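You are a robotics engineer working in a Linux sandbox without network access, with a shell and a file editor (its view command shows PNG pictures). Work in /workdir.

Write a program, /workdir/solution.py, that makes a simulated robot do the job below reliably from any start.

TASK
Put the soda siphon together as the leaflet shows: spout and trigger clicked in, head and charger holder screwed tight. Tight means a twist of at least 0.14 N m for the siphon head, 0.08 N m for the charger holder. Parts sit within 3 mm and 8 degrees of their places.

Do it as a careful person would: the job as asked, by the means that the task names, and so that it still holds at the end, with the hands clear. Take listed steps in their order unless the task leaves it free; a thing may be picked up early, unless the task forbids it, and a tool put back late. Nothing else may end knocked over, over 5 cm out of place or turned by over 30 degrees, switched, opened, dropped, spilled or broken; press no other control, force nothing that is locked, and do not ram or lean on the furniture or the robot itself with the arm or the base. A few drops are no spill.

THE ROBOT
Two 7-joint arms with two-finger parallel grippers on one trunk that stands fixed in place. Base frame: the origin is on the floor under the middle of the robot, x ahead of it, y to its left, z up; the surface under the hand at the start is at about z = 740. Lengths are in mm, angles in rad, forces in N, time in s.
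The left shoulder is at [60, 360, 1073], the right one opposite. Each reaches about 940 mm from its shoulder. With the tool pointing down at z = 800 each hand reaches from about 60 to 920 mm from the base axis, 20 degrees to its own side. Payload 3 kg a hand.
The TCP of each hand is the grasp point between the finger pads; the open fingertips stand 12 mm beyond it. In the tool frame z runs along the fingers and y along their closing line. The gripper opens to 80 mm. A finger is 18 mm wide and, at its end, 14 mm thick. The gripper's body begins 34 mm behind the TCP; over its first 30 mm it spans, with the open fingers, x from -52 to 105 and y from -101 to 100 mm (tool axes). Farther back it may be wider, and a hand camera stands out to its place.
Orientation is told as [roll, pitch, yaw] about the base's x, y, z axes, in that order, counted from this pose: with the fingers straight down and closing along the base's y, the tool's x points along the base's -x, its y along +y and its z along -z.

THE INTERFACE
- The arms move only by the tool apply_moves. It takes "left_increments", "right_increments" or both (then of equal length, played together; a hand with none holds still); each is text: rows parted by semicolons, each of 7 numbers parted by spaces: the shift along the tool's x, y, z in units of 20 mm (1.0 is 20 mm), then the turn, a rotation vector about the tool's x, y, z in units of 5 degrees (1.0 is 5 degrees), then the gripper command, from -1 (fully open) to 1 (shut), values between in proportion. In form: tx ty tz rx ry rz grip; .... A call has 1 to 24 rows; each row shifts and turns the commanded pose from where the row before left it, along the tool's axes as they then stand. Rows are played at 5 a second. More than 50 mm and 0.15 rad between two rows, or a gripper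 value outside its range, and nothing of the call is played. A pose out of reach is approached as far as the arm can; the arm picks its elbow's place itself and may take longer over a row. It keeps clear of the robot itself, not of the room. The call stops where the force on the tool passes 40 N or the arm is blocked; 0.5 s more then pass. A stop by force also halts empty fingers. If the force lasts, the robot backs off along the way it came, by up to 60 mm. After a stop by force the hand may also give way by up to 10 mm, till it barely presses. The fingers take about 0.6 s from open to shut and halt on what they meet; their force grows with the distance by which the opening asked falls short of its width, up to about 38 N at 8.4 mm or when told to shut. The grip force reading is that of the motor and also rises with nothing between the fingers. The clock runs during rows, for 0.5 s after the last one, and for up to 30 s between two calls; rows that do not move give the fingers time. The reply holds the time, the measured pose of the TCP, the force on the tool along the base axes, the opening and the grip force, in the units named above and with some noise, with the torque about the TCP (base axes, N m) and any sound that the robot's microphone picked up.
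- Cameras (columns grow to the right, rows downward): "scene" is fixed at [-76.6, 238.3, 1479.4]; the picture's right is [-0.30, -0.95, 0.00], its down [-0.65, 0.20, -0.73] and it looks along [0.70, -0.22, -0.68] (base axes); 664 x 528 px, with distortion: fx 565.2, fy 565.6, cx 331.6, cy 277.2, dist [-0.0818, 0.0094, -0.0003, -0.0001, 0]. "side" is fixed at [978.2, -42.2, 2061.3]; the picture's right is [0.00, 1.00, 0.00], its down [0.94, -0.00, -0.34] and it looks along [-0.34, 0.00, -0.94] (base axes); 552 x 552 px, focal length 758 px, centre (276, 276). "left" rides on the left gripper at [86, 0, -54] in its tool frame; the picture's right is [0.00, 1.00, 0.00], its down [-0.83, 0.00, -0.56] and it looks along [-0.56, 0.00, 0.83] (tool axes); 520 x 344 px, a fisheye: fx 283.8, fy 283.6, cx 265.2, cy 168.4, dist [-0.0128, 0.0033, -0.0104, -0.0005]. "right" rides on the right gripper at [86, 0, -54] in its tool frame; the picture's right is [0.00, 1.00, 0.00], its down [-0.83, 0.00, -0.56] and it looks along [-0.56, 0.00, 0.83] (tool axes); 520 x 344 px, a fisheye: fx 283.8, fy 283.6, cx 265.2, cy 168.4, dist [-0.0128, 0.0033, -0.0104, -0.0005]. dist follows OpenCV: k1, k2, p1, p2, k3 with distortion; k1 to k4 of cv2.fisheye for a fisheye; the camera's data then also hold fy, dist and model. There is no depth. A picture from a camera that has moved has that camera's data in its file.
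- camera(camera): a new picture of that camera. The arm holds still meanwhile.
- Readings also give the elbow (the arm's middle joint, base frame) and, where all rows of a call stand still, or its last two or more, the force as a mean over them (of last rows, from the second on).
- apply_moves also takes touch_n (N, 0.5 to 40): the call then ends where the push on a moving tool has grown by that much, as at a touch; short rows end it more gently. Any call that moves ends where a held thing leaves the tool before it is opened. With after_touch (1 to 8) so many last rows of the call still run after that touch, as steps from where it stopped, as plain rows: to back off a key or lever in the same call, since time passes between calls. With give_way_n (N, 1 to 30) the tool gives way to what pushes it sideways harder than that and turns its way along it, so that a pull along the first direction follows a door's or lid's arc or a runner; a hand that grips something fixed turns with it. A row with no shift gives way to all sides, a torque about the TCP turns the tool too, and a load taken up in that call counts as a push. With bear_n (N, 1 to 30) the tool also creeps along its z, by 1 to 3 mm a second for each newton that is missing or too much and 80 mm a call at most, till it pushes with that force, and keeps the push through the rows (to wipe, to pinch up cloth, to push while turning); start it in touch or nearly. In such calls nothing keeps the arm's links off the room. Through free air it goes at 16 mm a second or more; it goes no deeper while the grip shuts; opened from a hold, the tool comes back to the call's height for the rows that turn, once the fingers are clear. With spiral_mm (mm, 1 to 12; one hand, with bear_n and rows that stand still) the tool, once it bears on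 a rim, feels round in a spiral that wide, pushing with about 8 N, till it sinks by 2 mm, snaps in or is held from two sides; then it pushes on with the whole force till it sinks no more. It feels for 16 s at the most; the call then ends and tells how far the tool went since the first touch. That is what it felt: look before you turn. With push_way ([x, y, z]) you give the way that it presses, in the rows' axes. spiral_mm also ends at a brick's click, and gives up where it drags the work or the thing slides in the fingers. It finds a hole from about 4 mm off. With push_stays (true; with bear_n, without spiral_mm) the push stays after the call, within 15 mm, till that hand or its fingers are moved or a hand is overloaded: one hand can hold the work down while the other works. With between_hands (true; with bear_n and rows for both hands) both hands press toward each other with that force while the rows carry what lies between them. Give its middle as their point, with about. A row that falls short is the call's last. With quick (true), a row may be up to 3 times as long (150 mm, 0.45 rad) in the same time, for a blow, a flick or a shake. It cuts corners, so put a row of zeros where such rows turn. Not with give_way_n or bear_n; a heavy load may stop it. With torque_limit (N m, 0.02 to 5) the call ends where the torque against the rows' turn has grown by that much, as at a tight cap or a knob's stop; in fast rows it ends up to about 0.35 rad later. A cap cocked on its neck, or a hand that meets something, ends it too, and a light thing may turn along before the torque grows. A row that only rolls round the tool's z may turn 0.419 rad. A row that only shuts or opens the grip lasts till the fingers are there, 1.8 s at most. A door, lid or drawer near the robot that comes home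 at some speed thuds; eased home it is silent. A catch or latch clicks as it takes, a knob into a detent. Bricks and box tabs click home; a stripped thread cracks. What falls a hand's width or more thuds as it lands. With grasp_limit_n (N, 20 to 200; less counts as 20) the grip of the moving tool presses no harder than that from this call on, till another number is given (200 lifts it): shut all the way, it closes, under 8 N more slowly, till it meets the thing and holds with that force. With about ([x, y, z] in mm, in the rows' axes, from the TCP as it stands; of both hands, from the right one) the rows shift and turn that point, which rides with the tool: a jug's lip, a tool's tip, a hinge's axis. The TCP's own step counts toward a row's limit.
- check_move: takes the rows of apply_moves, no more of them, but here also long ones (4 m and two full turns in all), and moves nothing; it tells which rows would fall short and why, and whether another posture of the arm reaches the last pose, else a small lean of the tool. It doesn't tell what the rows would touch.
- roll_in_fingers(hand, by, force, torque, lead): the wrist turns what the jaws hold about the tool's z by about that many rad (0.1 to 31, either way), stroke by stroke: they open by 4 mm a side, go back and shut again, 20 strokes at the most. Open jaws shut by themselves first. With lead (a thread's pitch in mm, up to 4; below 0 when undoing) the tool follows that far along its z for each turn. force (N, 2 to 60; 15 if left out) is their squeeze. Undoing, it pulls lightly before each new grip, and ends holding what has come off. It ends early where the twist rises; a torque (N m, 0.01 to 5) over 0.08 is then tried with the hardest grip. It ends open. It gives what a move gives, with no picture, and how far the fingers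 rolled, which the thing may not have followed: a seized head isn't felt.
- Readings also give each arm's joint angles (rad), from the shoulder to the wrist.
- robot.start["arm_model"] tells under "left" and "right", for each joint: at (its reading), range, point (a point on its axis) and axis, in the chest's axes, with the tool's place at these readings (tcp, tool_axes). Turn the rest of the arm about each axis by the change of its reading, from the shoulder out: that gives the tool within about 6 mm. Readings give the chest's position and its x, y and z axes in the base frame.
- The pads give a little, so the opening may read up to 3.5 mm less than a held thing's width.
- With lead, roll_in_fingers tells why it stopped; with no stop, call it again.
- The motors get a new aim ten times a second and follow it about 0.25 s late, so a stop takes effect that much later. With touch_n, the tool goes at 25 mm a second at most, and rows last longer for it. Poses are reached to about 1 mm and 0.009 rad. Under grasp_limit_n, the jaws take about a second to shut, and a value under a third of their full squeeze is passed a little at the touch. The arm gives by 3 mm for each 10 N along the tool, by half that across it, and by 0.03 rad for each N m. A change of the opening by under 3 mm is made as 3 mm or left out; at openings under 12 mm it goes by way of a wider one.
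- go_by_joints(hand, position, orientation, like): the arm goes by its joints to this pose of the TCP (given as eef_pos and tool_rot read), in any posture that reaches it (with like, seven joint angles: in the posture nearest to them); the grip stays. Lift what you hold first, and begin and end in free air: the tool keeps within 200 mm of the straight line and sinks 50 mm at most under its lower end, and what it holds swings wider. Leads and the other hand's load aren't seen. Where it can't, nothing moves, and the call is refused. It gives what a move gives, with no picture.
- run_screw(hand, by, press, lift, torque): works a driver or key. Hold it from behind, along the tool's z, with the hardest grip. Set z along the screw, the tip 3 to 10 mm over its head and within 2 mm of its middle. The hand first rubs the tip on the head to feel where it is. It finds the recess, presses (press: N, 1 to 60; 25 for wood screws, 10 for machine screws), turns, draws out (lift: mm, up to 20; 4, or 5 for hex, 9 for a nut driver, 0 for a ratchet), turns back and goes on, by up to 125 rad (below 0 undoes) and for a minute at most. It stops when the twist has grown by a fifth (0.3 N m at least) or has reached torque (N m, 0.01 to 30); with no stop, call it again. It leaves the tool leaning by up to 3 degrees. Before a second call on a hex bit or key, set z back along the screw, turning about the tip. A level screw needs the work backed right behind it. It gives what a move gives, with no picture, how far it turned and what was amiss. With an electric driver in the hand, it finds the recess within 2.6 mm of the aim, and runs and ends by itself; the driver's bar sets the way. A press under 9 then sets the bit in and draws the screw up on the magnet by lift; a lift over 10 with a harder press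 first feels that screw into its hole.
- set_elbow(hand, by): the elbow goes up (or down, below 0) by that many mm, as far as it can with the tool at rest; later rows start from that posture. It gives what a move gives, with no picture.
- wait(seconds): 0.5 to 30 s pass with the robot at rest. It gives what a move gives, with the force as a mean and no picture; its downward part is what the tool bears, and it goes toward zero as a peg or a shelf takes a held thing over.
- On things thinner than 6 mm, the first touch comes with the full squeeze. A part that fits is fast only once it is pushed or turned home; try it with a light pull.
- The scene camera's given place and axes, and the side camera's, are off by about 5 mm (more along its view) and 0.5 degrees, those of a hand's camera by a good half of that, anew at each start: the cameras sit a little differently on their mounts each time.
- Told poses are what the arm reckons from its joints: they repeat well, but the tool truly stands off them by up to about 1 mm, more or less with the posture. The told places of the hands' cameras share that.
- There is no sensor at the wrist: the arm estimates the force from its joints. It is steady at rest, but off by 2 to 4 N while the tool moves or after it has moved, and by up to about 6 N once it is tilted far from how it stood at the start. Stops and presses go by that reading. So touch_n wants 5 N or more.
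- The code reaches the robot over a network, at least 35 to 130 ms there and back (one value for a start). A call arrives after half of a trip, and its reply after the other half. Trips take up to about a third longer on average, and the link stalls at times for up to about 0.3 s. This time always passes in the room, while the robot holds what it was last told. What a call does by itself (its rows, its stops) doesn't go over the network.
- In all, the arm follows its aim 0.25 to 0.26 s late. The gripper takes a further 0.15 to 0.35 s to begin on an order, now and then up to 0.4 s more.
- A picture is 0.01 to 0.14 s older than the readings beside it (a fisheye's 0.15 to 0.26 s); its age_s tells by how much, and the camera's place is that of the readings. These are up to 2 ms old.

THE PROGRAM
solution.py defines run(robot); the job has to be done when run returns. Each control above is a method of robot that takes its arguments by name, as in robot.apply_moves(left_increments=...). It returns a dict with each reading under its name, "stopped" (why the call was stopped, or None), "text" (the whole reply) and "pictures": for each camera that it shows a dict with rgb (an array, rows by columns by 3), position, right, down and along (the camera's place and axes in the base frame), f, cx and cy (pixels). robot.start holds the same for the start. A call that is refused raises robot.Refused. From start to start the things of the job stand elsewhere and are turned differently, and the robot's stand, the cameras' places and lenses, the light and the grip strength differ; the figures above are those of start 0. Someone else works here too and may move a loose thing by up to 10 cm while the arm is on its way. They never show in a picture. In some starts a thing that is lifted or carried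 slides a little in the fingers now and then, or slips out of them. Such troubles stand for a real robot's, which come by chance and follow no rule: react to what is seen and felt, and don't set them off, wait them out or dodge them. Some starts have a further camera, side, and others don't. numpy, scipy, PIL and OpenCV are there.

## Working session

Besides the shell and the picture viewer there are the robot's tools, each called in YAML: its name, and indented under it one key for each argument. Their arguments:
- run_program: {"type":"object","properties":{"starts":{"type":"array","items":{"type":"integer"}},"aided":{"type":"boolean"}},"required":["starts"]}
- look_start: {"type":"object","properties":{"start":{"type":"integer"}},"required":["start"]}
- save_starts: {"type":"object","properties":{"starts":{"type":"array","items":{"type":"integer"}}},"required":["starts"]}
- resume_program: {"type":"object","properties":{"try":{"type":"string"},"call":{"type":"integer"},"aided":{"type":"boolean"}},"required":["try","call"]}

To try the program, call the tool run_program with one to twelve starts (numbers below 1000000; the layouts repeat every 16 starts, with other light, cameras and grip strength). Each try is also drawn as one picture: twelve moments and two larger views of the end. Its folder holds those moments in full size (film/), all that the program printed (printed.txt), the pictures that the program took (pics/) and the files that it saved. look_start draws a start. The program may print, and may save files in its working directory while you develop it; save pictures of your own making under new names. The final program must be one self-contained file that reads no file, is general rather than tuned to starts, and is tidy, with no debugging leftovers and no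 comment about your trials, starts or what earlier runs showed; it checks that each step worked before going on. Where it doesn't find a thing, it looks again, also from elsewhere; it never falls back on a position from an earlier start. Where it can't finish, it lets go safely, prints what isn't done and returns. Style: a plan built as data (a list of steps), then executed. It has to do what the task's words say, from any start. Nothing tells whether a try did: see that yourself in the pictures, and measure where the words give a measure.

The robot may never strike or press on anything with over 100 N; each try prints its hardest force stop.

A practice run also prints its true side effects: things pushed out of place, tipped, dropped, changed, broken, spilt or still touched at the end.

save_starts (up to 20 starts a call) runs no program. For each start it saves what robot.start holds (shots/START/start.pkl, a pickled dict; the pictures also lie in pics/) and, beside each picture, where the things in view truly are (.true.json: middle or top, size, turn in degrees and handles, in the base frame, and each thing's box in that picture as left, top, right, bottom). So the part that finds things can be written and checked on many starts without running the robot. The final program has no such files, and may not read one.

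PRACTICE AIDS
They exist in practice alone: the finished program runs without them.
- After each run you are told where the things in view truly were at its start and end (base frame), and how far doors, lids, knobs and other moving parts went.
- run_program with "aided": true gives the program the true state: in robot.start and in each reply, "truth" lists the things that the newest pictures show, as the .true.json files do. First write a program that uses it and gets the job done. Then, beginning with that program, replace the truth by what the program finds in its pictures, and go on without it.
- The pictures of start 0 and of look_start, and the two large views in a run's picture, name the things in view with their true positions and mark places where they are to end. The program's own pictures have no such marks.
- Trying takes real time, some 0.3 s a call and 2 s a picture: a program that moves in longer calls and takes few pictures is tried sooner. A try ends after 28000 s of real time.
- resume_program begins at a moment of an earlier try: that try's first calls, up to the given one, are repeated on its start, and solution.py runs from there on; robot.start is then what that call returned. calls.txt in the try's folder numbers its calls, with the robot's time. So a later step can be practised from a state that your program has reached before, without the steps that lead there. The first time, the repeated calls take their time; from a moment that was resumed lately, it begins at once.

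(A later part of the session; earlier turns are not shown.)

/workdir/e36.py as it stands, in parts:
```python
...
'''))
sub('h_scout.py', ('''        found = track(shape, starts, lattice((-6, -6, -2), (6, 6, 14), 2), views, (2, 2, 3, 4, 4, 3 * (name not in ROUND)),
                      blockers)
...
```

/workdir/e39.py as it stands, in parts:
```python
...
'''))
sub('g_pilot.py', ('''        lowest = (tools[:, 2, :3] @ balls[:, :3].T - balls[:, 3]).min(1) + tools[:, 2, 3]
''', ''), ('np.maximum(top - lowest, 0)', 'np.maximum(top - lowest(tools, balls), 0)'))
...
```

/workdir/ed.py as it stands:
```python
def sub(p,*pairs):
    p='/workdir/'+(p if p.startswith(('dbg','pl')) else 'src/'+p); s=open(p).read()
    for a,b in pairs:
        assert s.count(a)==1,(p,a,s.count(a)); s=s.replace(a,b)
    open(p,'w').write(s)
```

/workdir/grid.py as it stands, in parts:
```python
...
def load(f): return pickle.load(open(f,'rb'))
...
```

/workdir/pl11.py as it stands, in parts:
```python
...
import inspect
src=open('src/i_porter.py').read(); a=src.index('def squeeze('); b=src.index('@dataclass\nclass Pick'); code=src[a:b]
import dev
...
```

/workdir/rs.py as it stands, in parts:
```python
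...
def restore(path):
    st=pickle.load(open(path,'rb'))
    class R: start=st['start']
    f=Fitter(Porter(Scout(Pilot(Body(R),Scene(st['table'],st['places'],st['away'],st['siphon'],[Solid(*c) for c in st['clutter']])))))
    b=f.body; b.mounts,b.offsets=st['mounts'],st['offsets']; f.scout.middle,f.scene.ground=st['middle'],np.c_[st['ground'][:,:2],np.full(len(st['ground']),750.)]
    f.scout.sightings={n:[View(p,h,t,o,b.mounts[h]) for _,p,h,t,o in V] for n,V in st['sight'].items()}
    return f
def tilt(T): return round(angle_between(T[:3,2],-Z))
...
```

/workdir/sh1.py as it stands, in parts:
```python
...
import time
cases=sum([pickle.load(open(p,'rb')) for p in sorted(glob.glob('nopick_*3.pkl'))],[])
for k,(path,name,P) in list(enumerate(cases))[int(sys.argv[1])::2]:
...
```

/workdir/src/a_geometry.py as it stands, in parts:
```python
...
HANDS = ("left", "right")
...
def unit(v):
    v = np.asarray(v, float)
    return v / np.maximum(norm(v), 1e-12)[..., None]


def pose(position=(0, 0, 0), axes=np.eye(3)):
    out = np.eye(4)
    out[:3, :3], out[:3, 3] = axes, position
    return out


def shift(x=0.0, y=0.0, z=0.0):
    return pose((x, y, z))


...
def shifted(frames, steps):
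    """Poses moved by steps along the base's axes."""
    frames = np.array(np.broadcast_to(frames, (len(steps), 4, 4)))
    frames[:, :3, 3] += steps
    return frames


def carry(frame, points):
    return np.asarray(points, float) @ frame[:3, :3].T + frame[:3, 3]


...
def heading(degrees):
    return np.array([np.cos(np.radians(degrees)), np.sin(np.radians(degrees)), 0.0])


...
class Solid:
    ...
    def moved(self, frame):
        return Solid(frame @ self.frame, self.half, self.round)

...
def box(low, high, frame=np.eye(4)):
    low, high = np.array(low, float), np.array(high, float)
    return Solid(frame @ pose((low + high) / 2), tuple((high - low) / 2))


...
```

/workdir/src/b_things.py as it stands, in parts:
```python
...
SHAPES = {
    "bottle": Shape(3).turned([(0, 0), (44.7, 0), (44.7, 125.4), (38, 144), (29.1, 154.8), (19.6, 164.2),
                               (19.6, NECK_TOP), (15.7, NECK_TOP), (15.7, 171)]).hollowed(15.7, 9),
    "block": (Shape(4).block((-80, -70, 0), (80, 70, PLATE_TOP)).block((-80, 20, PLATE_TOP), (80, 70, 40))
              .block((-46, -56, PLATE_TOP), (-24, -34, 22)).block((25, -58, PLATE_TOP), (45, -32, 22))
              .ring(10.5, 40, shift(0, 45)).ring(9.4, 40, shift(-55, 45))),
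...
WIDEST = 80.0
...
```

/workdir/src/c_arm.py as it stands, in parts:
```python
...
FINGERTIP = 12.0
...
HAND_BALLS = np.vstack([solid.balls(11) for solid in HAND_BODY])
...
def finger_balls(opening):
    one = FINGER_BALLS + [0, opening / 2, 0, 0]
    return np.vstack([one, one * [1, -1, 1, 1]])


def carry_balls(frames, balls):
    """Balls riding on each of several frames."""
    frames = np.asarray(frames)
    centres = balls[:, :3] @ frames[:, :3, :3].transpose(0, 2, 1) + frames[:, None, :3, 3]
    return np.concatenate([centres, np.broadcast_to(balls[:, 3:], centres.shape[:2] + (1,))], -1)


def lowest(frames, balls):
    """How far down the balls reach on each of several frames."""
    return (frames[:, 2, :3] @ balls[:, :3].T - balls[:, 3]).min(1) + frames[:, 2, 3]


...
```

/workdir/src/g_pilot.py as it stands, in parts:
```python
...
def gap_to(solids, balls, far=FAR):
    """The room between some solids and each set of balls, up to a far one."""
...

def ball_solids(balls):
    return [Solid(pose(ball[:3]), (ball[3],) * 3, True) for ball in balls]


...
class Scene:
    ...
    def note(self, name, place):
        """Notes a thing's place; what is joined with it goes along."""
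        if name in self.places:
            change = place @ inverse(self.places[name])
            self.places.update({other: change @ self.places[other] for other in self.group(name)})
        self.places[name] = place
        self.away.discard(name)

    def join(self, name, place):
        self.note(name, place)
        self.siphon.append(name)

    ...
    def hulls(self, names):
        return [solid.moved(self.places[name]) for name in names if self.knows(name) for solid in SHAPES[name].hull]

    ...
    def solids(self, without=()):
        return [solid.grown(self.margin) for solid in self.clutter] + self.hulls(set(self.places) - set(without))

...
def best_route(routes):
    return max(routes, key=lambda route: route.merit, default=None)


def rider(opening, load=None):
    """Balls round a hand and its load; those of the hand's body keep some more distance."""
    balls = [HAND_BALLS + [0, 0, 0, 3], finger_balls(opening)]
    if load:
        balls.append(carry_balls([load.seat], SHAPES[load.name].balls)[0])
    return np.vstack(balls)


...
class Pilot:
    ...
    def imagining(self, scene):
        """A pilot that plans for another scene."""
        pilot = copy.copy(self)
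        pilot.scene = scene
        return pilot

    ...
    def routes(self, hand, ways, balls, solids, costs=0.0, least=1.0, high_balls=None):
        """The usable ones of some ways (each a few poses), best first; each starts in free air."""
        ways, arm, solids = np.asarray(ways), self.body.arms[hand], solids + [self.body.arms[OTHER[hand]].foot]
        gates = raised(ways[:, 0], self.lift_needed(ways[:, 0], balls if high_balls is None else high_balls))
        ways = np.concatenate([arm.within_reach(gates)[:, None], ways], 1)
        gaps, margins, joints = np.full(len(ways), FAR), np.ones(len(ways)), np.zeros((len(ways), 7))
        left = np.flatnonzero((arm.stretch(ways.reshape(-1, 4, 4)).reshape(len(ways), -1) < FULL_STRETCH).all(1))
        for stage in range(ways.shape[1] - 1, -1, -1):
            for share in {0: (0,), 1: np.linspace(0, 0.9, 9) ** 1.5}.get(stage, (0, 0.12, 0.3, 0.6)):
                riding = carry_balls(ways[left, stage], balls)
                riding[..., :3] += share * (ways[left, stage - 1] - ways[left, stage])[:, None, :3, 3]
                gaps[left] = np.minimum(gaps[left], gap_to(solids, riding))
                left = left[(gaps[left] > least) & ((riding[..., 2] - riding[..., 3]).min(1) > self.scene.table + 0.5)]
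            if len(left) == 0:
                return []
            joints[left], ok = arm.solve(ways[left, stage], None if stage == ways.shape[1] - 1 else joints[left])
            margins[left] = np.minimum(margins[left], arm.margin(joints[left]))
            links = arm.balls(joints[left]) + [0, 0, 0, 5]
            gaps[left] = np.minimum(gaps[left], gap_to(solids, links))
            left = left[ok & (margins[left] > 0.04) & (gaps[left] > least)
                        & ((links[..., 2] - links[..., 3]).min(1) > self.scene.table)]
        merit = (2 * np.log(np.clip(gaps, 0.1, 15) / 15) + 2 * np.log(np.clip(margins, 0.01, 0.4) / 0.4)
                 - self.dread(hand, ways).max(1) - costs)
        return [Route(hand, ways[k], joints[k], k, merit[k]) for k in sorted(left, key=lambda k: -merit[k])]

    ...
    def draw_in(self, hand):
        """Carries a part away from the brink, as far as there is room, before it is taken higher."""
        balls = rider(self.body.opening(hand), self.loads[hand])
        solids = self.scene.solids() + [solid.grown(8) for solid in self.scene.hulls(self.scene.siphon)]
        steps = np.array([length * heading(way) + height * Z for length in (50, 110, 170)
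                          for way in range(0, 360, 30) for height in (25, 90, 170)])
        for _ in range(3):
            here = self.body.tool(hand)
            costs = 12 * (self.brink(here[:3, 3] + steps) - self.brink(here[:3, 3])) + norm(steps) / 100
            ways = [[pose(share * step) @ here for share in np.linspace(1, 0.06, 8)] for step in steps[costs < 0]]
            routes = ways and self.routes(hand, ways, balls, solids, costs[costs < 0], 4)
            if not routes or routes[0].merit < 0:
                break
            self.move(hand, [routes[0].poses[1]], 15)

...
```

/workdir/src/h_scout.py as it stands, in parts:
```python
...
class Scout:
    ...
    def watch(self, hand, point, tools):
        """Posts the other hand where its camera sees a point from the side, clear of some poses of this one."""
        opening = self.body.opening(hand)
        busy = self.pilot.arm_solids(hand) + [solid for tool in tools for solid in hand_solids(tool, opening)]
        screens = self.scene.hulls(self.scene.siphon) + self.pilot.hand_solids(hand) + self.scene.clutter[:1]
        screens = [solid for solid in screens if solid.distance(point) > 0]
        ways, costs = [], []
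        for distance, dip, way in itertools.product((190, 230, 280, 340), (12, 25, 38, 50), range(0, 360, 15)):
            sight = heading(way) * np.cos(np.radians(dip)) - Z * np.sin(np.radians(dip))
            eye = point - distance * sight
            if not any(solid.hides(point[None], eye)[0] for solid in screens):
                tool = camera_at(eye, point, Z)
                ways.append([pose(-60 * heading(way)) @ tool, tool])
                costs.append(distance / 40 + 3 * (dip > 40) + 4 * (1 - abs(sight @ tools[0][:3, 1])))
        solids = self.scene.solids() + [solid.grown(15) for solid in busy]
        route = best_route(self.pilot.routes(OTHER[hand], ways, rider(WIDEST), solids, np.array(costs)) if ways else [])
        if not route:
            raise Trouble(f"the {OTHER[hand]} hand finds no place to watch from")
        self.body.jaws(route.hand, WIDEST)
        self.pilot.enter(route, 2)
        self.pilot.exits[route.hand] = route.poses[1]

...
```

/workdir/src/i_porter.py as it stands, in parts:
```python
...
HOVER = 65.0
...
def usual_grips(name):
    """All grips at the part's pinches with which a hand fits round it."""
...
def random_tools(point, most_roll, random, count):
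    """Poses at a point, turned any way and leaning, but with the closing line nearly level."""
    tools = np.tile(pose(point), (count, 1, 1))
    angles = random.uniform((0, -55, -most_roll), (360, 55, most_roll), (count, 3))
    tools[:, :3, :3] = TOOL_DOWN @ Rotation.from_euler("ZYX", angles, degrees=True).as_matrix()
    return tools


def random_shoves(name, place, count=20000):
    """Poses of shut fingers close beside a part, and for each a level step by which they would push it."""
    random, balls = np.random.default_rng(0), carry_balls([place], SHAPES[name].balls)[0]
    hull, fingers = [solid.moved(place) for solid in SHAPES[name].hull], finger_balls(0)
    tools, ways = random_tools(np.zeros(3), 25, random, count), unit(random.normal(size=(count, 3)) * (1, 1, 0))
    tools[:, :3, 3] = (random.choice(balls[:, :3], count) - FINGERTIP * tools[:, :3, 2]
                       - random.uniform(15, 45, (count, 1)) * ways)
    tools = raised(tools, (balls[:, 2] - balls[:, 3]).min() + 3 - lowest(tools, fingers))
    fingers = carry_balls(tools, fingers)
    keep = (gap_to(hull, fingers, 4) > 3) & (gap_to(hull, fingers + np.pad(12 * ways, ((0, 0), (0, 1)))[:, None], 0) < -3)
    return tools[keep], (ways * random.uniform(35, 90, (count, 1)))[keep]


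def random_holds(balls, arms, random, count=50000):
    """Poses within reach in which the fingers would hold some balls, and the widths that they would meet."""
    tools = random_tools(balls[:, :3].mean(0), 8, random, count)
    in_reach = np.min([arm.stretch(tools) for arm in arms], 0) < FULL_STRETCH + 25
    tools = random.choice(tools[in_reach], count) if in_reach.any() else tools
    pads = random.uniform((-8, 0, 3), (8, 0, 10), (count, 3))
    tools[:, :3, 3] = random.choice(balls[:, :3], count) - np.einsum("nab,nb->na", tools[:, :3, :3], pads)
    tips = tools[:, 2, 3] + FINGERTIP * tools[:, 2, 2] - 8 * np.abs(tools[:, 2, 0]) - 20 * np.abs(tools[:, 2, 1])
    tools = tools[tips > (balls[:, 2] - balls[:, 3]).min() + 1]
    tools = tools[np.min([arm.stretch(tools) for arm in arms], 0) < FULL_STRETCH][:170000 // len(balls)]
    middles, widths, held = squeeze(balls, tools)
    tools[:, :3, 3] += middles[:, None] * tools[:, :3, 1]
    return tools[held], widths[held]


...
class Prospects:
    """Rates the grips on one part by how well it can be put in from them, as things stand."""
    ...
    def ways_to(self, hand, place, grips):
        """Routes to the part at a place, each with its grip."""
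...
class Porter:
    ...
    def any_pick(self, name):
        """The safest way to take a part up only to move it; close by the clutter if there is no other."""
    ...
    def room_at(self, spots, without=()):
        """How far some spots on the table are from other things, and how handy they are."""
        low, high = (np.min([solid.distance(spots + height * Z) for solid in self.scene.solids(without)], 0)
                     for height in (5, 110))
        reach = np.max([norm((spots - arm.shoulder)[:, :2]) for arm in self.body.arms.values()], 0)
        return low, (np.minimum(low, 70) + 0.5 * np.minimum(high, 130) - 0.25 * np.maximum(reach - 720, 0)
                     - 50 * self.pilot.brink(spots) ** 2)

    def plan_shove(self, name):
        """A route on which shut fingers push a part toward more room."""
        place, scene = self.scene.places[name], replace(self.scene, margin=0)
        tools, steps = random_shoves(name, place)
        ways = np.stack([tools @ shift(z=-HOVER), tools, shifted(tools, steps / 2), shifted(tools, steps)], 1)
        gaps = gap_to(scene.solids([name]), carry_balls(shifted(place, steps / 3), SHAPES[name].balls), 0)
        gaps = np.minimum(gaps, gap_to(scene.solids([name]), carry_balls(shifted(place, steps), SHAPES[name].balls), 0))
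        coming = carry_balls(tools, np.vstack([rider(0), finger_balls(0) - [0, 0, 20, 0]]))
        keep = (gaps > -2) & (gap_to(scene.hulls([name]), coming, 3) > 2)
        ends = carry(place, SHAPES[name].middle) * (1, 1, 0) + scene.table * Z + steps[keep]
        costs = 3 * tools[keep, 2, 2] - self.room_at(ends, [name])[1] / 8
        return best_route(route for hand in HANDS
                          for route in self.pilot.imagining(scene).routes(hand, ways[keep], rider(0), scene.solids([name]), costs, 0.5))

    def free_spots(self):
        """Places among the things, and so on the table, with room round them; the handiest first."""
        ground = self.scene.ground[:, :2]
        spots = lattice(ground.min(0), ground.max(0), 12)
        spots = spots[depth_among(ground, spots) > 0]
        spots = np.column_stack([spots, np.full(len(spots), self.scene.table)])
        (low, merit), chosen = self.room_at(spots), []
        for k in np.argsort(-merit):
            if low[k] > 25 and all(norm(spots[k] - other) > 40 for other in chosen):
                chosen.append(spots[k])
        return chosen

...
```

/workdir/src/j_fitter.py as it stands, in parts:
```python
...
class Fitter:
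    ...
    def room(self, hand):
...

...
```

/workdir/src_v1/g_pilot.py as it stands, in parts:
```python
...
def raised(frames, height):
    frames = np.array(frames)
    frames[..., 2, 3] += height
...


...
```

```bash
cd /workdir && cat src/d_body.py && cat rs.py && cat sh_a.txt sh_b.txt | cut -c1-150 && sed -n 1,60p src/c_arm.py
```

```text
# ---------------------------------------------------------------- the robot's controls

CAMERA_MOUNT = pose((86.3, 0, -54.3), np.column_stack([Y, unit((-0.827, 0, -0.562)), unit((-0.562, 0, 0.827))]))
MOST_ROWS = 24


def camera_at(position, target, down):
    """The tool's pose that puts its camera at a position, looking at a target."""
    along = unit(np.subtract(target, position))
    return pose(position, axes_zy(along, down)) @ inverse(CAMERA_MOUNT)


class Body:
    """The robot's controls in terms of poses, with its newest readings."""

    def __init__(self, robot):
        self.robot = robot
        self.readings = dict(robot.start)
        chest = pose(robot.start["chest position"], np.array(robot.start["chest axes"]).T)
        self.arms = {hand: Arm(robot.start["arm_model"][hand], chest) for hand in HANDS}
        self.sounds = []
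        self.asked = dict.fromkeys(HANDS, WIDEST)
        self.mounts = dict.fromkeys(HANDS, CAMERA_MOUNT)
        self.offsets = dict.fromkeys(HANDS, np.zeros(3))
        self.errors = dict.fromkeys(HANDS, (np.zeros(3), np.eye(3)))

    def call(self, control, **arguments):
        try:
            reply = getattr(self.robot, control)(**arguments)
        except self.robot.Refused as refusal:
            raise Refusal(f"{control} was refused: {refusal}") from refusal
        self.readings.update(reply)
        self.sounds += [line for line in reply["text"].splitlines() if line.startswith("heard")]
        return reply

    def told(self, hand):
        axes = Rotation.from_euler("xyz", self.readings[f"{hand}_tool_rot"]).as_matrix()
        return pose(self.readings[f"{hand}_eef_pos"], axes @ TOOL_DOWN)

    def tool(self, hand):
        told, (way, spin) = self.told(hand), self.errors[hand]
        return pose(told[:3, 3] + way + self.offsets[hand], spin @ told[:3, :3])

    def look(self, hand):
        """Takes a picture; the camera's place also tells the tool's pose more finely than the readings."""
        self.call("wait", seconds=0.5)
        picture = self.call("camera", camera=hand)["pictures"][hand]
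        tool = pose(picture["position"], axes_zy(picture["along"], picture["down"])) @ inverse(CAMERA_MOUNT)
        told = self.told(hand)
        self.errors[hand] = (tool[:3, 3] - told[:3, 3], tool[:3, :3] @ told[:3, :3].T)
        return View(picture, hand, self.tool(hand), self.opening(hand), self.mounts[hand])

    def joints(self, hand):
        return np.array(self.readings[f"{hand}_joint angles"], float)

    def opening(self, hand):
        return self.readings[f"{hand}_opening"]

    def force(self, hand):
        return np.array(self.readings[f"{hand}_ft_force"], float)

    def twist(self, hand):
        return self.readings[f"{hand}_moment"][2]

    def play(self, hand, steps, **options):
        """Plays steps (poses, each in the frame of the one before); tells why they stopped."""
        grip = 1 - 2 * self.asked[hand] / WIDEST
        rows = [np.r_[step[:3, 3] / 20, np.degrees(rotation_between(np.eye(4), step)) / 5, grip] for step in steps]
        for first in range(0, len(rows), MOST_ROWS):
            text = "; ".join(" ".join(f"{value:.4f}" for value in row) for row in rows[first:first + MOST_ROWS])
            stopped = self.call("apply_moves", **{f"{hand}_increments": text}, **options)["stopped"]
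            if stopped:
                return stopped
        return None

    def follow(self, hand, targets, step=40.0, angle=0.14, **options):
        """Goes in straight lines through the targets."""
        path = [self.tool(hand)]
        for target in targets:
            path += between(path[-1], target, step, angle)
        return self.play(hand, [inverse(a) @ b for a, b in zip(path, path[1:])], **options)

    def rest(self, hand, rows=1, **options):
        return self.play(hand, [np.eye(4)] * rows, **options)

    def roll(self, hand, degrees, step=22.5, **options):
        count = int(max(1, np.ceil(abs(degrees) / step)))
        return self.play(hand, [turn(Z, degrees / count)] * count, **options)

    def jaws(self, hand, opening, **options):
        self.asked[hand] = float(np.clip(opening, 0, WIDEST))
        return self.rest(hand, **options)

    def swing(self, hand, target, joints):
        """Goes to the target by the joints."""
        angles = Rotation.from_matrix(target[:3, :3] @ TOOL_DOWN).as_euler("xyz")
        return self.call("go_by_joints", hand=hand, position=(target[:3, 3] - self.offsets[hand]).tolist(),
                         orientation=angles.tolist(), like=np.asarray(joints).tolist())["stopped"]
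import sys; sys.ONLY='abcdefghij'
from dev import *
def restore(path):
    st=pickle.load(open(path,'rb'))
    class R: start=st['start']
    f=Fitter(Porter(Scout(Pilot(Body(R),Scene(st['table'],st['places'],st['away'],st['siphon'],[Solid(*c) for c in st['clutter']])))))
    b=f.body; b.mounts,b.offsets=st['mounts'],st['offsets']; f.scout.middle,f.scene.ground=st['middle'],np.c_[st['ground'][:,:2],np.full(len(st['ground']),750.)]
    f.scout.sightings={n:[View(p,h,t,o,b.mounts[h]) for _,p,h,t,o in V] for n,V in st['sight'].items()}
    return f
def tilt(T): return round(angle_between(T[:3,2],-Z))
def angle_between(a, b): return np.degrees(np.arccos(np.clip(np.dot(unit(a), unit(b)), -1, 1)))
0 seal 027_start40/state103 [ 586. -123.] NOSHOVE 3s
2 sleeve 023_start30/state66 [515. 447.] NOSHOVE 4s
4 spout 027_start46/state380 [598. 427.] NOSHOVE 3s
6 charger 027_start46/state553 [515. 450.] l tilt23 [-66.  -3.] m0 8s | OK
8 seal 024_start38/state103 [434.  49.] NOSHOVE 4s
10 seal 024_start38/state103 [431.  71.] l tilt56 [  9. -42.] m-3 7s | OK
12 seal 027_start33/state101 [ 432. -150.] NOSHOVE 4s
14 spout 024_start35/state435 [ 549. -109.] NOSHOVE 3s
16 charger 024_start36/state431 [393.  25.] r tilt47 [69. 28.] m10 12s | OK
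18 trigger 024_start44/state556 [627.  41.] NOSHOVE 4s
20 head 024_start44/state327 [713. -31.] NOSHOVE 7s
22 tube 027_start39/state168 [ 588. -246.] NOSHOVE 2s
24 charger 024_start35/state547 [551. -66.] NOSHOVE 8s
26 trigger 024_start44/state556 [711. -28.] NOSHOVE 3s
28 seal 027_start41/state98 [ 632. -143.] l tilt17 [51. 11.] m6 4s | l tilt12 [38.  5.] m5 3s | r tilt13 [-58. -18.] m4 3s
30 seal 024_start44/state104 [744.   1.] NOSHOVE 2s
32 charger 024_start44/state652 [768.  15.] NOSHOVE 8s
34 seal 024_start36/state100 [516. -93.] NOSHOVE 3s
36 seal 024_start32/state142 [ 456. -208.] NOSHOVE 3s
38 charger 023_start25/state485 [ 484. -160.] l tilt40 [41. -0.] m2 8s | OK
1 seal 024_start32/state142 [784. -42.] NOSHOVE 4s
3 seal 027_start39/state101 [ 644. -146.] NOSHOVE 2s
5 sleeve 024_start45/state65 [631.  -4.] NOSHOVE 4s
7 seal 024_start35/state99 [570. -47.] NOSHOVE 3s
9 head 024_start44/state327 [700. -26.] NOSHOVE 9s
11 seal 023_start24/state100 [351. -37.] NOSHOVE 4s
13 seal 024_start34/state106 [505. -68.] NOSHOVE 5s
15 sleeve 027_start43/state62 [509. -19.] NOSHOVE 6s
17 sleeve 024_start34/state67 [ 492. -114.] NOSHOVE 5s
19 seal 027_start37/state105 [562. -66.] NOSHOVE 3s
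21 tube 027_start42/state140 [ 709. -272.] r tilt17 [ 6. 39.] m4 3s | OK
23 trigger 023_start26/state542 [ 484. -232.] l tilt33 [28. 63.] m5 4s | OK
25 head 024_start44/state327 [726.  15.] NOSHOVE 8s
27 holder 024_start36/state512 [ 499. -107.] NOSHOVE 4s
29 tube 023_start31/state134 [ 645. -141.] NOSHOVE 2s
31 holder 024_start36/state512 [ 552. -103.] r tilt32 [-53.  -4.] m0 4s | NOSHOVE 4s
33 holder 024_start36/state512 [ 499. -106.] NOSHOVE 3s
35 charger 023_start26/state598 [ 640. -267.] r tilt40 [41. -0.] m5 8s | OK
37 tube 023_start26/state134 [ 650. -295.] NOSHOVE 3s
39 spout 024_start35/state435 [ 560. -201.] NOSHOVE 3s


# ---------------------------------------------------------------- the arms' shape and reach

FINGERTIP = 12.0
WRIST_BACK, WRIST_ASIDE = 207.0, 88.0
EASY_STRETCH, FULL_STRETCH = 700.0, 718.0
HAND_BODY = [box((-22, -103, -116), (22, 103, -35)), box((-53, -19, -92), (-20, 19, -50)),
             box((68, -17, -90), (108, 17, -50)), box((20, -12, -108), (75, 12, -70)),
             cylinder(34, -120, -92)]
HAND_BALLS = np.vstack([solid.balls(11) for solid in HAND_BODY])
FINGER = [box((-9, 0, -9), (9, 14, FINGERTIP)), box((-10, 6, -22), (10, 21, -9)), box((-11, 12, -37), (11, 27, -20))]
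FINGER_BALLS = np.vstack([solid.balls(radius) for solid, radius in zip(FINGER, (2.5, 4, 5))])


def finger_solids(opening):
    return [solid.moved(turn(Z, side) @ shift(y=opening / 2)) for side in (0, 180) for solid in FINGER]


def finger_balls(opening):
    one = FINGER_BALLS + [0, opening / 2, 0, 0]
    return np.vstack([one, one * [1, -1, 1, 1]])


def carry_balls(frames, balls):
    """Balls riding on each of several frames."""
    frames = np.asarray(frames)
    centres = balls[:, :3] @ frames[:, :3, :3].transpose(0, 2, 1) + frames[:, None, :3, 3]
    return np.concatenate([centres, np.broadcast_to(balls[:, 3:], centres.shape[:2] + (1,))], -1)


def lowest(frames, balls):
    """How far down the balls reach on each of several frames."""
    return (frames[:, 2, :3] @ balls[:, :3].T - balls[:, 3]).min(1) + frames[:, 2, 3]


class Arm:
    """Kinematics of one arm, for many postures at once."""

    def __init__(self, model, chest):
        self.at = np.array(model["at"])
        self.low, self.high = np.array(model["range"]).T
        self.points = carry(chest, model["point"])
        self.axes = unit(np.array(model["axis"]) @ chest[:3, :3].T)
        tool_axes = np.array(model["tool_axes"]).T
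        self.tool = chest @ pose(model["tcp"], axes_zy(tool_axes[:, 2], tool_axes[:, 1]))
        self.shoulder = self.points[0]
        self.cross = np.array([np.cross(axis, np.eye(3)).T for axis in self.axes])
        self.link_balls = self.shape()
        self.foot = cylinder(140, -400, 140, pose(self.shoulder))

    def shape(self):
        """Balls round the links, by the joint that carries them."""
        def rod(a, b, radius):
            count = int(norm(b - a) // 45) + 2
            return np.column_stack([np.linspace(a, b, count), np.full(count, radius)])

        point, axis = self.points, self.axes
        forearm = axis[4] * np.sign(np.dot(axis[4], point[4] - point[3]))
        wrist, back = point[4], -self.tool[:3, 2]
```

```bash
cd /workdir && cat > sh2.py <<'E'
from rs import *
import time
cases=sum([pickle.load(open(p,'rb')) for p in sorted(glob.glob('nopick_*3.pkl'))],[])
for k,(path,name,P) in list(enumerate(cases))[int(sys.argv[1])::2]:
    f=restore(path); f.scene.note(name,P); scene=replace(f.scene,margin=0)
    tools,steps=random_shoves(name,P)
    B=SHAPES[name].balls
    g0=gap_to(scene.solids([name]),carry_balls([P],B),10)[0]
    gc=gap_to(scene.clutter,carry_balls([P],B),30)[0]
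    near={n:round(float(gap_to(scene.hulls([n]),carry_balls([P],B),30)[0])) for n in scene.places if n!=name}
    near={n:g for n,g in near.items() if g<30}
    gaps=np.minimum(*[gap_to(scene.solids([name]),carry_balls(shifted(P,steps*s),B),0) for s in (1/3,1)])
    a=gaps>min(g0,0)-2
    coming=carry_balls(tools,np.vstack([rider(0),finger_balls(0)-[0,0,20,0]]))
    b=gap_to(scene.hulls([name]),coming,3)>2
    c=gap_to(scene.solids([name]),carry_balls(tools,rider(0)),3)>0.5
    cf=gap_to(scene.solids([name]),carry_balls(tools,finger_balls(0)),3)>0.5
    d=gap_to(scene.solids([name]),carry_balls(shifted(tools,steps),rider(0)),3)>0.5
    e=lowest(tools,rider(0))>scene.table+0.5
    print(k,name,len(tools),'g0 %.1f clut %.0f'%(g0,gc),near,'free',a.sum(),'come',(a&b).sum(),'table',(a&b&e).sum(),'fingers',(a&b&e&cf).sum(),'start',(a&b&c&e).sum(),'end',(a&b&c&d&e).sum(),flush=True)
E
(python3 sh2.py 0 > sh_a.txt 2>&1 &) ; python3 sh2.py 1 > sh_b.txt 2>&1; sleep 5; cat sh_a.txt sh_b.txt
```

```text
0 seal 1548 g0 0.4 clut 30 {'block': 0, 'tube': 23} free 592 come 592 table 480 fingers 24 start 7 end 2
2 sleeve 1714 g0 0.8 clut 30 {'block': 1, 'head': 29} free 259 come 256 table 197 fingers 64 start 2 end 0
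4 spout 1116 g0 0.7 clut 30 {'block': 1} free 701 come 700 table 574 fingers 30 start 1 end 0
6 charger 1659 g0 0.9 clut 30 {'block': 1} free 664 come 663 table 569 fingers 226 start 15 end 9
8 seal 1527 g0 0.5 clut 30 {'bottle': 0} free 926 come 926 table 781 fingers 121 start 6 end 0
10 seal 2527 g0 0.6 clut 30 {'bottle': 1} free 1580 come 1567 table 1296 fingers 249 start 28 end 2
12 seal 1575 g0 0.7 clut 30 {'bottle': 1} free 870 come 870 table 710 fingers 121 start 3 end 0
14 spout 1105 g0 0.6 clut 30 {'bottle': 1, 'block': 18} free 214 come 214 table 176 fingers 77 start 2 end 0
16 charger 1656 g0 0.3 clut 30 {'bottle': 0} free 1156 come 1151 table 994 fingers 72 start 8 end 3
18 trigger 1524 g0 0.2 clut 30 {'bottle': 0} free 611 come 610 table 524 fingers 81 start 0 end 0
20 head 776 g0 10.0 clut 16 {'bottle': 14} free 106 come 76 table 54 fingers 13 start 0 end 0
22 tube 1347 g0 3.1 clut 13 {'bottle': 3} free 71 come 71 table 60 fingers 48 start 2 end 0
24 charger 1669 g0 4.0 clut 30 {'bottle': 21, 'block': 4} free 522 come 517 table 421 fingers 41 start 0 end 0
26 trigger 1509 g0 4.2 clut 21 {'bottle': 4} free 350 come 350 table 299 fingers 133 start 0 end 0
28 seal 2495 g0 10.0 clut 10 {} free 1461 come 1452 table 1202 fingers 380 start 33 end 12
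30 seal 1584 g0 10.0 clut 23 {'charger': 16} free 792 come 792 table 630 fingers 239 start 0 end 0
32 charger 1665 g0 10.0 clut 24 {} free 910 come 904 table 757 fingers 437 start 6 end 0
34 seal 1581 g0 9.5 clut 9 {} free 894 come 894 table 736 fingers 321 start 8 end 0
36 seal 1561 g0 9.2 clut 9 {} free 704 come 704 table 583 fingers 264 start 0 end 0
1 seal 2603 g0 0.1 clut 30 {'block': 0} free 1342 come 1331 table 1108 fingers 86 start 58 end 38
3 seal 1589 g0 0.6 clut 30 {'bottle': 26, 'block': 1, 'tube': 22} free 455 come 455 table 382 fingers 34 start 0 end 0
5 sleeve 1709 g0 0.7 clut 30 {'bottle': 4, 'block': 1, 'holder': 7} free 1 come 1 table 1 fingers 0 start 0 end 0
7 seal 1699 g0 0.7 clut 30 {'block': 1, 'spout': 28} free 757 come 757 table 637 fingers 36 start 7 end 0
9 head 776 g0 0.2 clut 27 {'bottle': 0} free 99 come 68 table 51 fingers 23 start 1 end 0
11 seal 1530 g0 1.0 clut 30 {'bottle': 1} free 729 come 729 table 610 fingers 143 start 1 end 0
13 seal 2532 g0 0.8 clut 30 {'bottle': 1} free 1209 come 1199 table 970 fingers 208 start 0 end 0
15 sleeve 2115 g0 0.2 clut 30 {'bottle': 0} free 1212 come 651 table 466 fingers 100 start 2 end 0
17 sleeve 1701 g0 0.4 clut 12 {'bottle': 0} free 263 come 256 table 211 fingers 102 start 0 end 0
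19 seal 1538 g0 0.7 clut 30 {'bottle': 1, 'block': 22} free 377 come 377 table 308 fingers 64 start 3 end 0
21 tube 1339 g0 10.0 clut 14 {} free 503 come 481 table 399 fingers 115 start 15 end 5
23 trigger 1518 g0 3.3 clut 30 {'bottle': 3} free 846 come 845 table 719 fingers 82 start 7 end 1
25 head 711 g0 5.8 clut 30 {'bottle': 10, 'charger': 6} free 313 come 251 table 198 fingers 134 start 1 end 0
27 holder 1592 g0 0.4 clut 0 {'bottle': 26} free 510 come 470 table 392 fingers 249 start 2 end 1
29 tube 1313 g0 6.3 clut 23 {'charger': 6} free 105 come 103 table 88 fingers 78 start 0 end 0
31 holder 1602 g0 0.4 clut 0 {} free 755 come 706 table 586 fingers 57 start 7 end 1
33 holder 1622 g0 -0.3 clut -0 {'bottle': 24} free 406 come 382 table 316 fingers 58 start 1 end 0
35 charger 1700 g0 10.0 clut 23 {} free 998 come 995 table 833 fingers 419 start 13 end 7
37 tube 1317 g0 -0.3 clut -0 {'bottle': 10} free 497 come 469 table 383 fingers 0 start 0 end 0
39 spout 1149 g0 0.1 clut 24 {'bottle': 0} free 406 come 406 table 344 fingers 83 start 0 end 0
```

```bash
cd /workdir && cat > e40.py <<'E'
from ed import sub
import re
s=open('src/i_porter.py').read()
a=s.index('def random_shoves'); b=s.index('def random_holds')
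s=s[:a]+'''def random_shoves(name, place, steps, opening, solids, random, count=40000):
    """Ways on which a fingertip comes down beside a part and pushes it by one of some steps, clear of some solids."""
    balls, fingers = carry_balls([place], SHAPES[name].balls)[0], finger_balls(opening)
    hull, steps = [solid.moved(place) for solid in SHAPES[name].hull], random.choice(steps, count)
    tools = random_tools(np.zeros(3), 25, random, count)
    tips = random.choice([(0, side * (opening / 2 + 7), FINGERTIP) for side in (-1, 1)], count)
    tools[:, :3, 3] = (random.choice(balls[:, :3], count) - np.einsum("nab,nb->na", tools[:, :3, :3], tips)
                       - random.uniform(12, 36, (count, 1)) * unit(steps))
    tools = raised(tools, (balls[:, 2] - balls[:, 3]).min() + 3 - lowest(tools, fingers))
    ways = np.stack([tools @ shift(z=-HOVER), tools, shifted(tools, steps / 2), shifted(tools, steps)], 1)
    for stage in (1, 3):
        ways = ways[clear_of(solids, ways[:, stage], rider(opening), 0.5)]
    ways = ways[clear_of(hull, ways[:, 1], np.vstack([rider(opening), fingers - [0, 0, 20, 0]]), 2.5)]
    pushing = carry_balls(shifted(ways[:, 1], 12 * unit((ways[:, 3] - ways[:, 1])[:, :3, 3])), fingers)
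    return ways[gap_to(hull, pushing, 0) < -3]


'''+s[b:]
a=s.index('    def plan_shove'); b=s.index('    def free_spots')
s=s[:a]+'''    def plan_shove(self, name, opening):
        """A route on which a fingertip pushes a part toward more room."""
        place, pilot = self.scene.places[name], self.pilot.imagining(replace(self.scene, margin=0))
        solids, random = pilot.scene.solids([name]), np.random.default_rng(len(self.scene.decoys))
        steps = np.array([length * heading(way) for length in (35, 60, 90) for way in range(0, 360, 10)])
        for share in (0.2, 0.5, 1):
            steps = steps[clear_of(solids, shifted(place, share * steps), SHAPES[name].balls, -2)]
        if len(steps) == 0:
            return None
        table = box((-2000, -2000, 0), (2000, 2000, self.scene.table))
        ways = np.vstack([random_shoves(name, place, steps, opening, [table] + solids, random) for _ in range(8)])
        spot = carry(place, SHAPES[name].middle) * (1, 1, 0) + self.scene.table * Z
        costs = 3 * ways[:, 1, 2, 2] - self.room_at(spot + (ways[:, 3] - ways[:, 1])[:, :3, 3], [name])[1] / 8
        best = np.argsort(costs)[:400]
        return best_route(route for hand in HANDS
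                          for route in pilot.routes(hand, ways[best], rider(opening), solids, costs[best], 0.5))

'''+s[b:]
open('src/i_porter.py','w').write(s)
sub('g_pilot.py',('''def ball_solids(balls):''','''def clear_of(solids, frames, balls, least):
    """Which of many frames keep the balls that ride on them clear of some solids; a few balls weed most out."""
    keep = np.arange(len(frames))
    for stride in (41, 7, 1):
        keep = keep[gap_to(solids, carry_balls(frames[keep], balls[::stride]), max(least, 0) + 1) > least]
    return keep


def ball_solids(balls):'''))
E
python3 e40.py; cat > sh1.py <<'E'
from rs import *
import time
cases=sum([pickle.load(open(p,'rb')) for p in sorted(glob.glob('nopick_*3.pkl'))],[])
for k,(path,name,P) in list(enumerate(cases))[int(sys.argv[1])::2]:
    f=restore(path); out=[]
    for n in range(3):
        f.scene.note(name,P); t=time.time()
        rr={o:f.porter.plan_shove(name,o) for o in (0,WIDEST)}
        r=best_route(r for r in rr.values() if r)
        if not r: out.append(f'NOSHOVE {time.time()-t:.0f}s'); break
        st=(r.poses[-1]-r.poses[2])[:3,3]; out.append(f'{r.hand[0]} t{tilt(r.poses[2])} {st.round()[:2]} m{[round(x.merit) if x else None for x in rr.values()]} {time.time()-t:.0f}s')
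        P=pose(st-8*unit(st))@P; f.scene.note(name,P); pr=Prospects(f.pilot,name)
        if any(True for h in HANDS for _ in pr.ways_to(h,P,usual_grips(name))) or bool(f.porter.any_pick(name).route): out.append('OK'); break
    print(k,name,carry(cases[k][2],SHAPES[name].middle).round()[:2],' | '.join(out),flush=True)
E
(timeout 560 python3 sh1.py 0 > sh_a.txt 2>&1 &) ; timeout 560 python3 sh1.py 1 > sh_b.txt 2>&1; sleep 5; cat sh_a.txt sh_b.txt; python3 -c "
from rs import *
print(len(rider(0)),len(HAND_BALLS))"
```

```text
0 seal [ 586. -123.] l t27 [-60.   0.] m[5, 7] 18s | OK
Traceback (most recent call last):
  File "/workdir/sh1.py", line 8, in <module>
    rr={o:f.porter.plan_shove(name,o) for o in (0,WIDEST)}
          ~~~~~~~~~~~~~~~~~~~^^^^^^^^
  File "<string>", line 1905, in plan_shove
  File "<string>", line 1199, in best_route
  File "<string>", line 1906, in <genexpr>
  File "<string>", line 1273, in routes
ValueError: cannot reshape array of size 0 into shape (0,newaxis)
1 seal [784. -42.] r t16 [  0. -35.] m[None, 1] 45s | OK
Traceback (most recent call last):
  File "/workdir/sh1.py", line 8, in <module>
    rr={o:f.porter.plan_shove(name,o) for o in (0,WIDEST)}
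          ~~~~~~~~~~~~~~~~~~~^^^^^^^^
  File "<string>", line 1905, in plan_shove
  File "<string>", line 1199, in best_route
  File "<string>", line 1906, in <genexpr>
  File "<string>", line 1273, in routes
ValueError: cannot reshape array of size 0 into shape (0,newaxis)
686 362
```

```bash
cd /workdir && cat > e41.py <<'E'
from ed import sub
sub('g_pilot.py',('''each starts in free air."""
        ways, arm''','''each starts in free air."""
        if len(ways) == 0:
            return []
        ways, arm'''),('routes = ways and self.routes(','routes = self.routes('))
sub('h_scout.py',('np.array(costs)) if ways else [])','np.array(costs)))'))
E
python3 e41.py; (timeout 1500 python3 sh1.py 0 > sh_a.txt 2>&1 &) ; (timeout 1500 python3 sh1.py 1 > sh_b.txt 2>&1 &); sleep 570; cat sh_a.txt sh_b.txt
```

```text
0 seal [ 586. -123.] l t27 [-60.   0.] m[5, 7] 26s | OK
2 sleeve [515. 447.] l t11 [  6. -34.] m[None, 1] 33s | l t7 [ 27. -22.] m[-1, 0] 24s | NOSHOVE 25s
4 spout [598. 427.] l t15 [-18. -30.] m[-2, 2] 57s | l t28 [34. -6.] m[0, 6] 76s | OK
6 charger [515. 450.] l t28 [-56. -21.] m[2, 4] 105s | OK
8 seal [434.  49.] l t37 [ 18. -30.] m[1, 4] 36s | OK
10 seal [431.  71.] l t34 [ 58. -69.] m[6, 9] 41s | OK
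12 seal [ 432. -150.] NOSHOVE 30s
14 spout [ 549. -109.] l t34 [ 27. -22.] m[-1, 2] 31s | NOSHOVE 34s
1 seal [784. -42.] r t16 [  0. -35.] m[None, 1] 68s | OK
3 seal [ 644. -146.] NOSHOVE 18s
5 sleeve [631.  -4.] NOSHOVE 0s
7 seal [570. -47.] l t4 [-12. -33.] m[4, 5] 58s | r t53 [  6. -34.] m[2, 1] 46s | NOSHOVE 22s
9 head [700. -26.] r t34 [22. 27.] m[None, 6] 21s | OK
11 seal [351. -37.] l t13 [ 18. -30.] m[None, 2] 21s | l t24 [ 22. -27.] m[3, 7] 37s | OK
13 seal [505. -68.] NOSHOVE 23s
15 sleeve [509. -19.] NOSHOVE 26s
17 sleeve [ 492. -114.] NOSHOVE 20s
19 seal [562. -66.] l t52 [ 27. -22.] m[None, -1] 29s | NOSHOVE 29s
```

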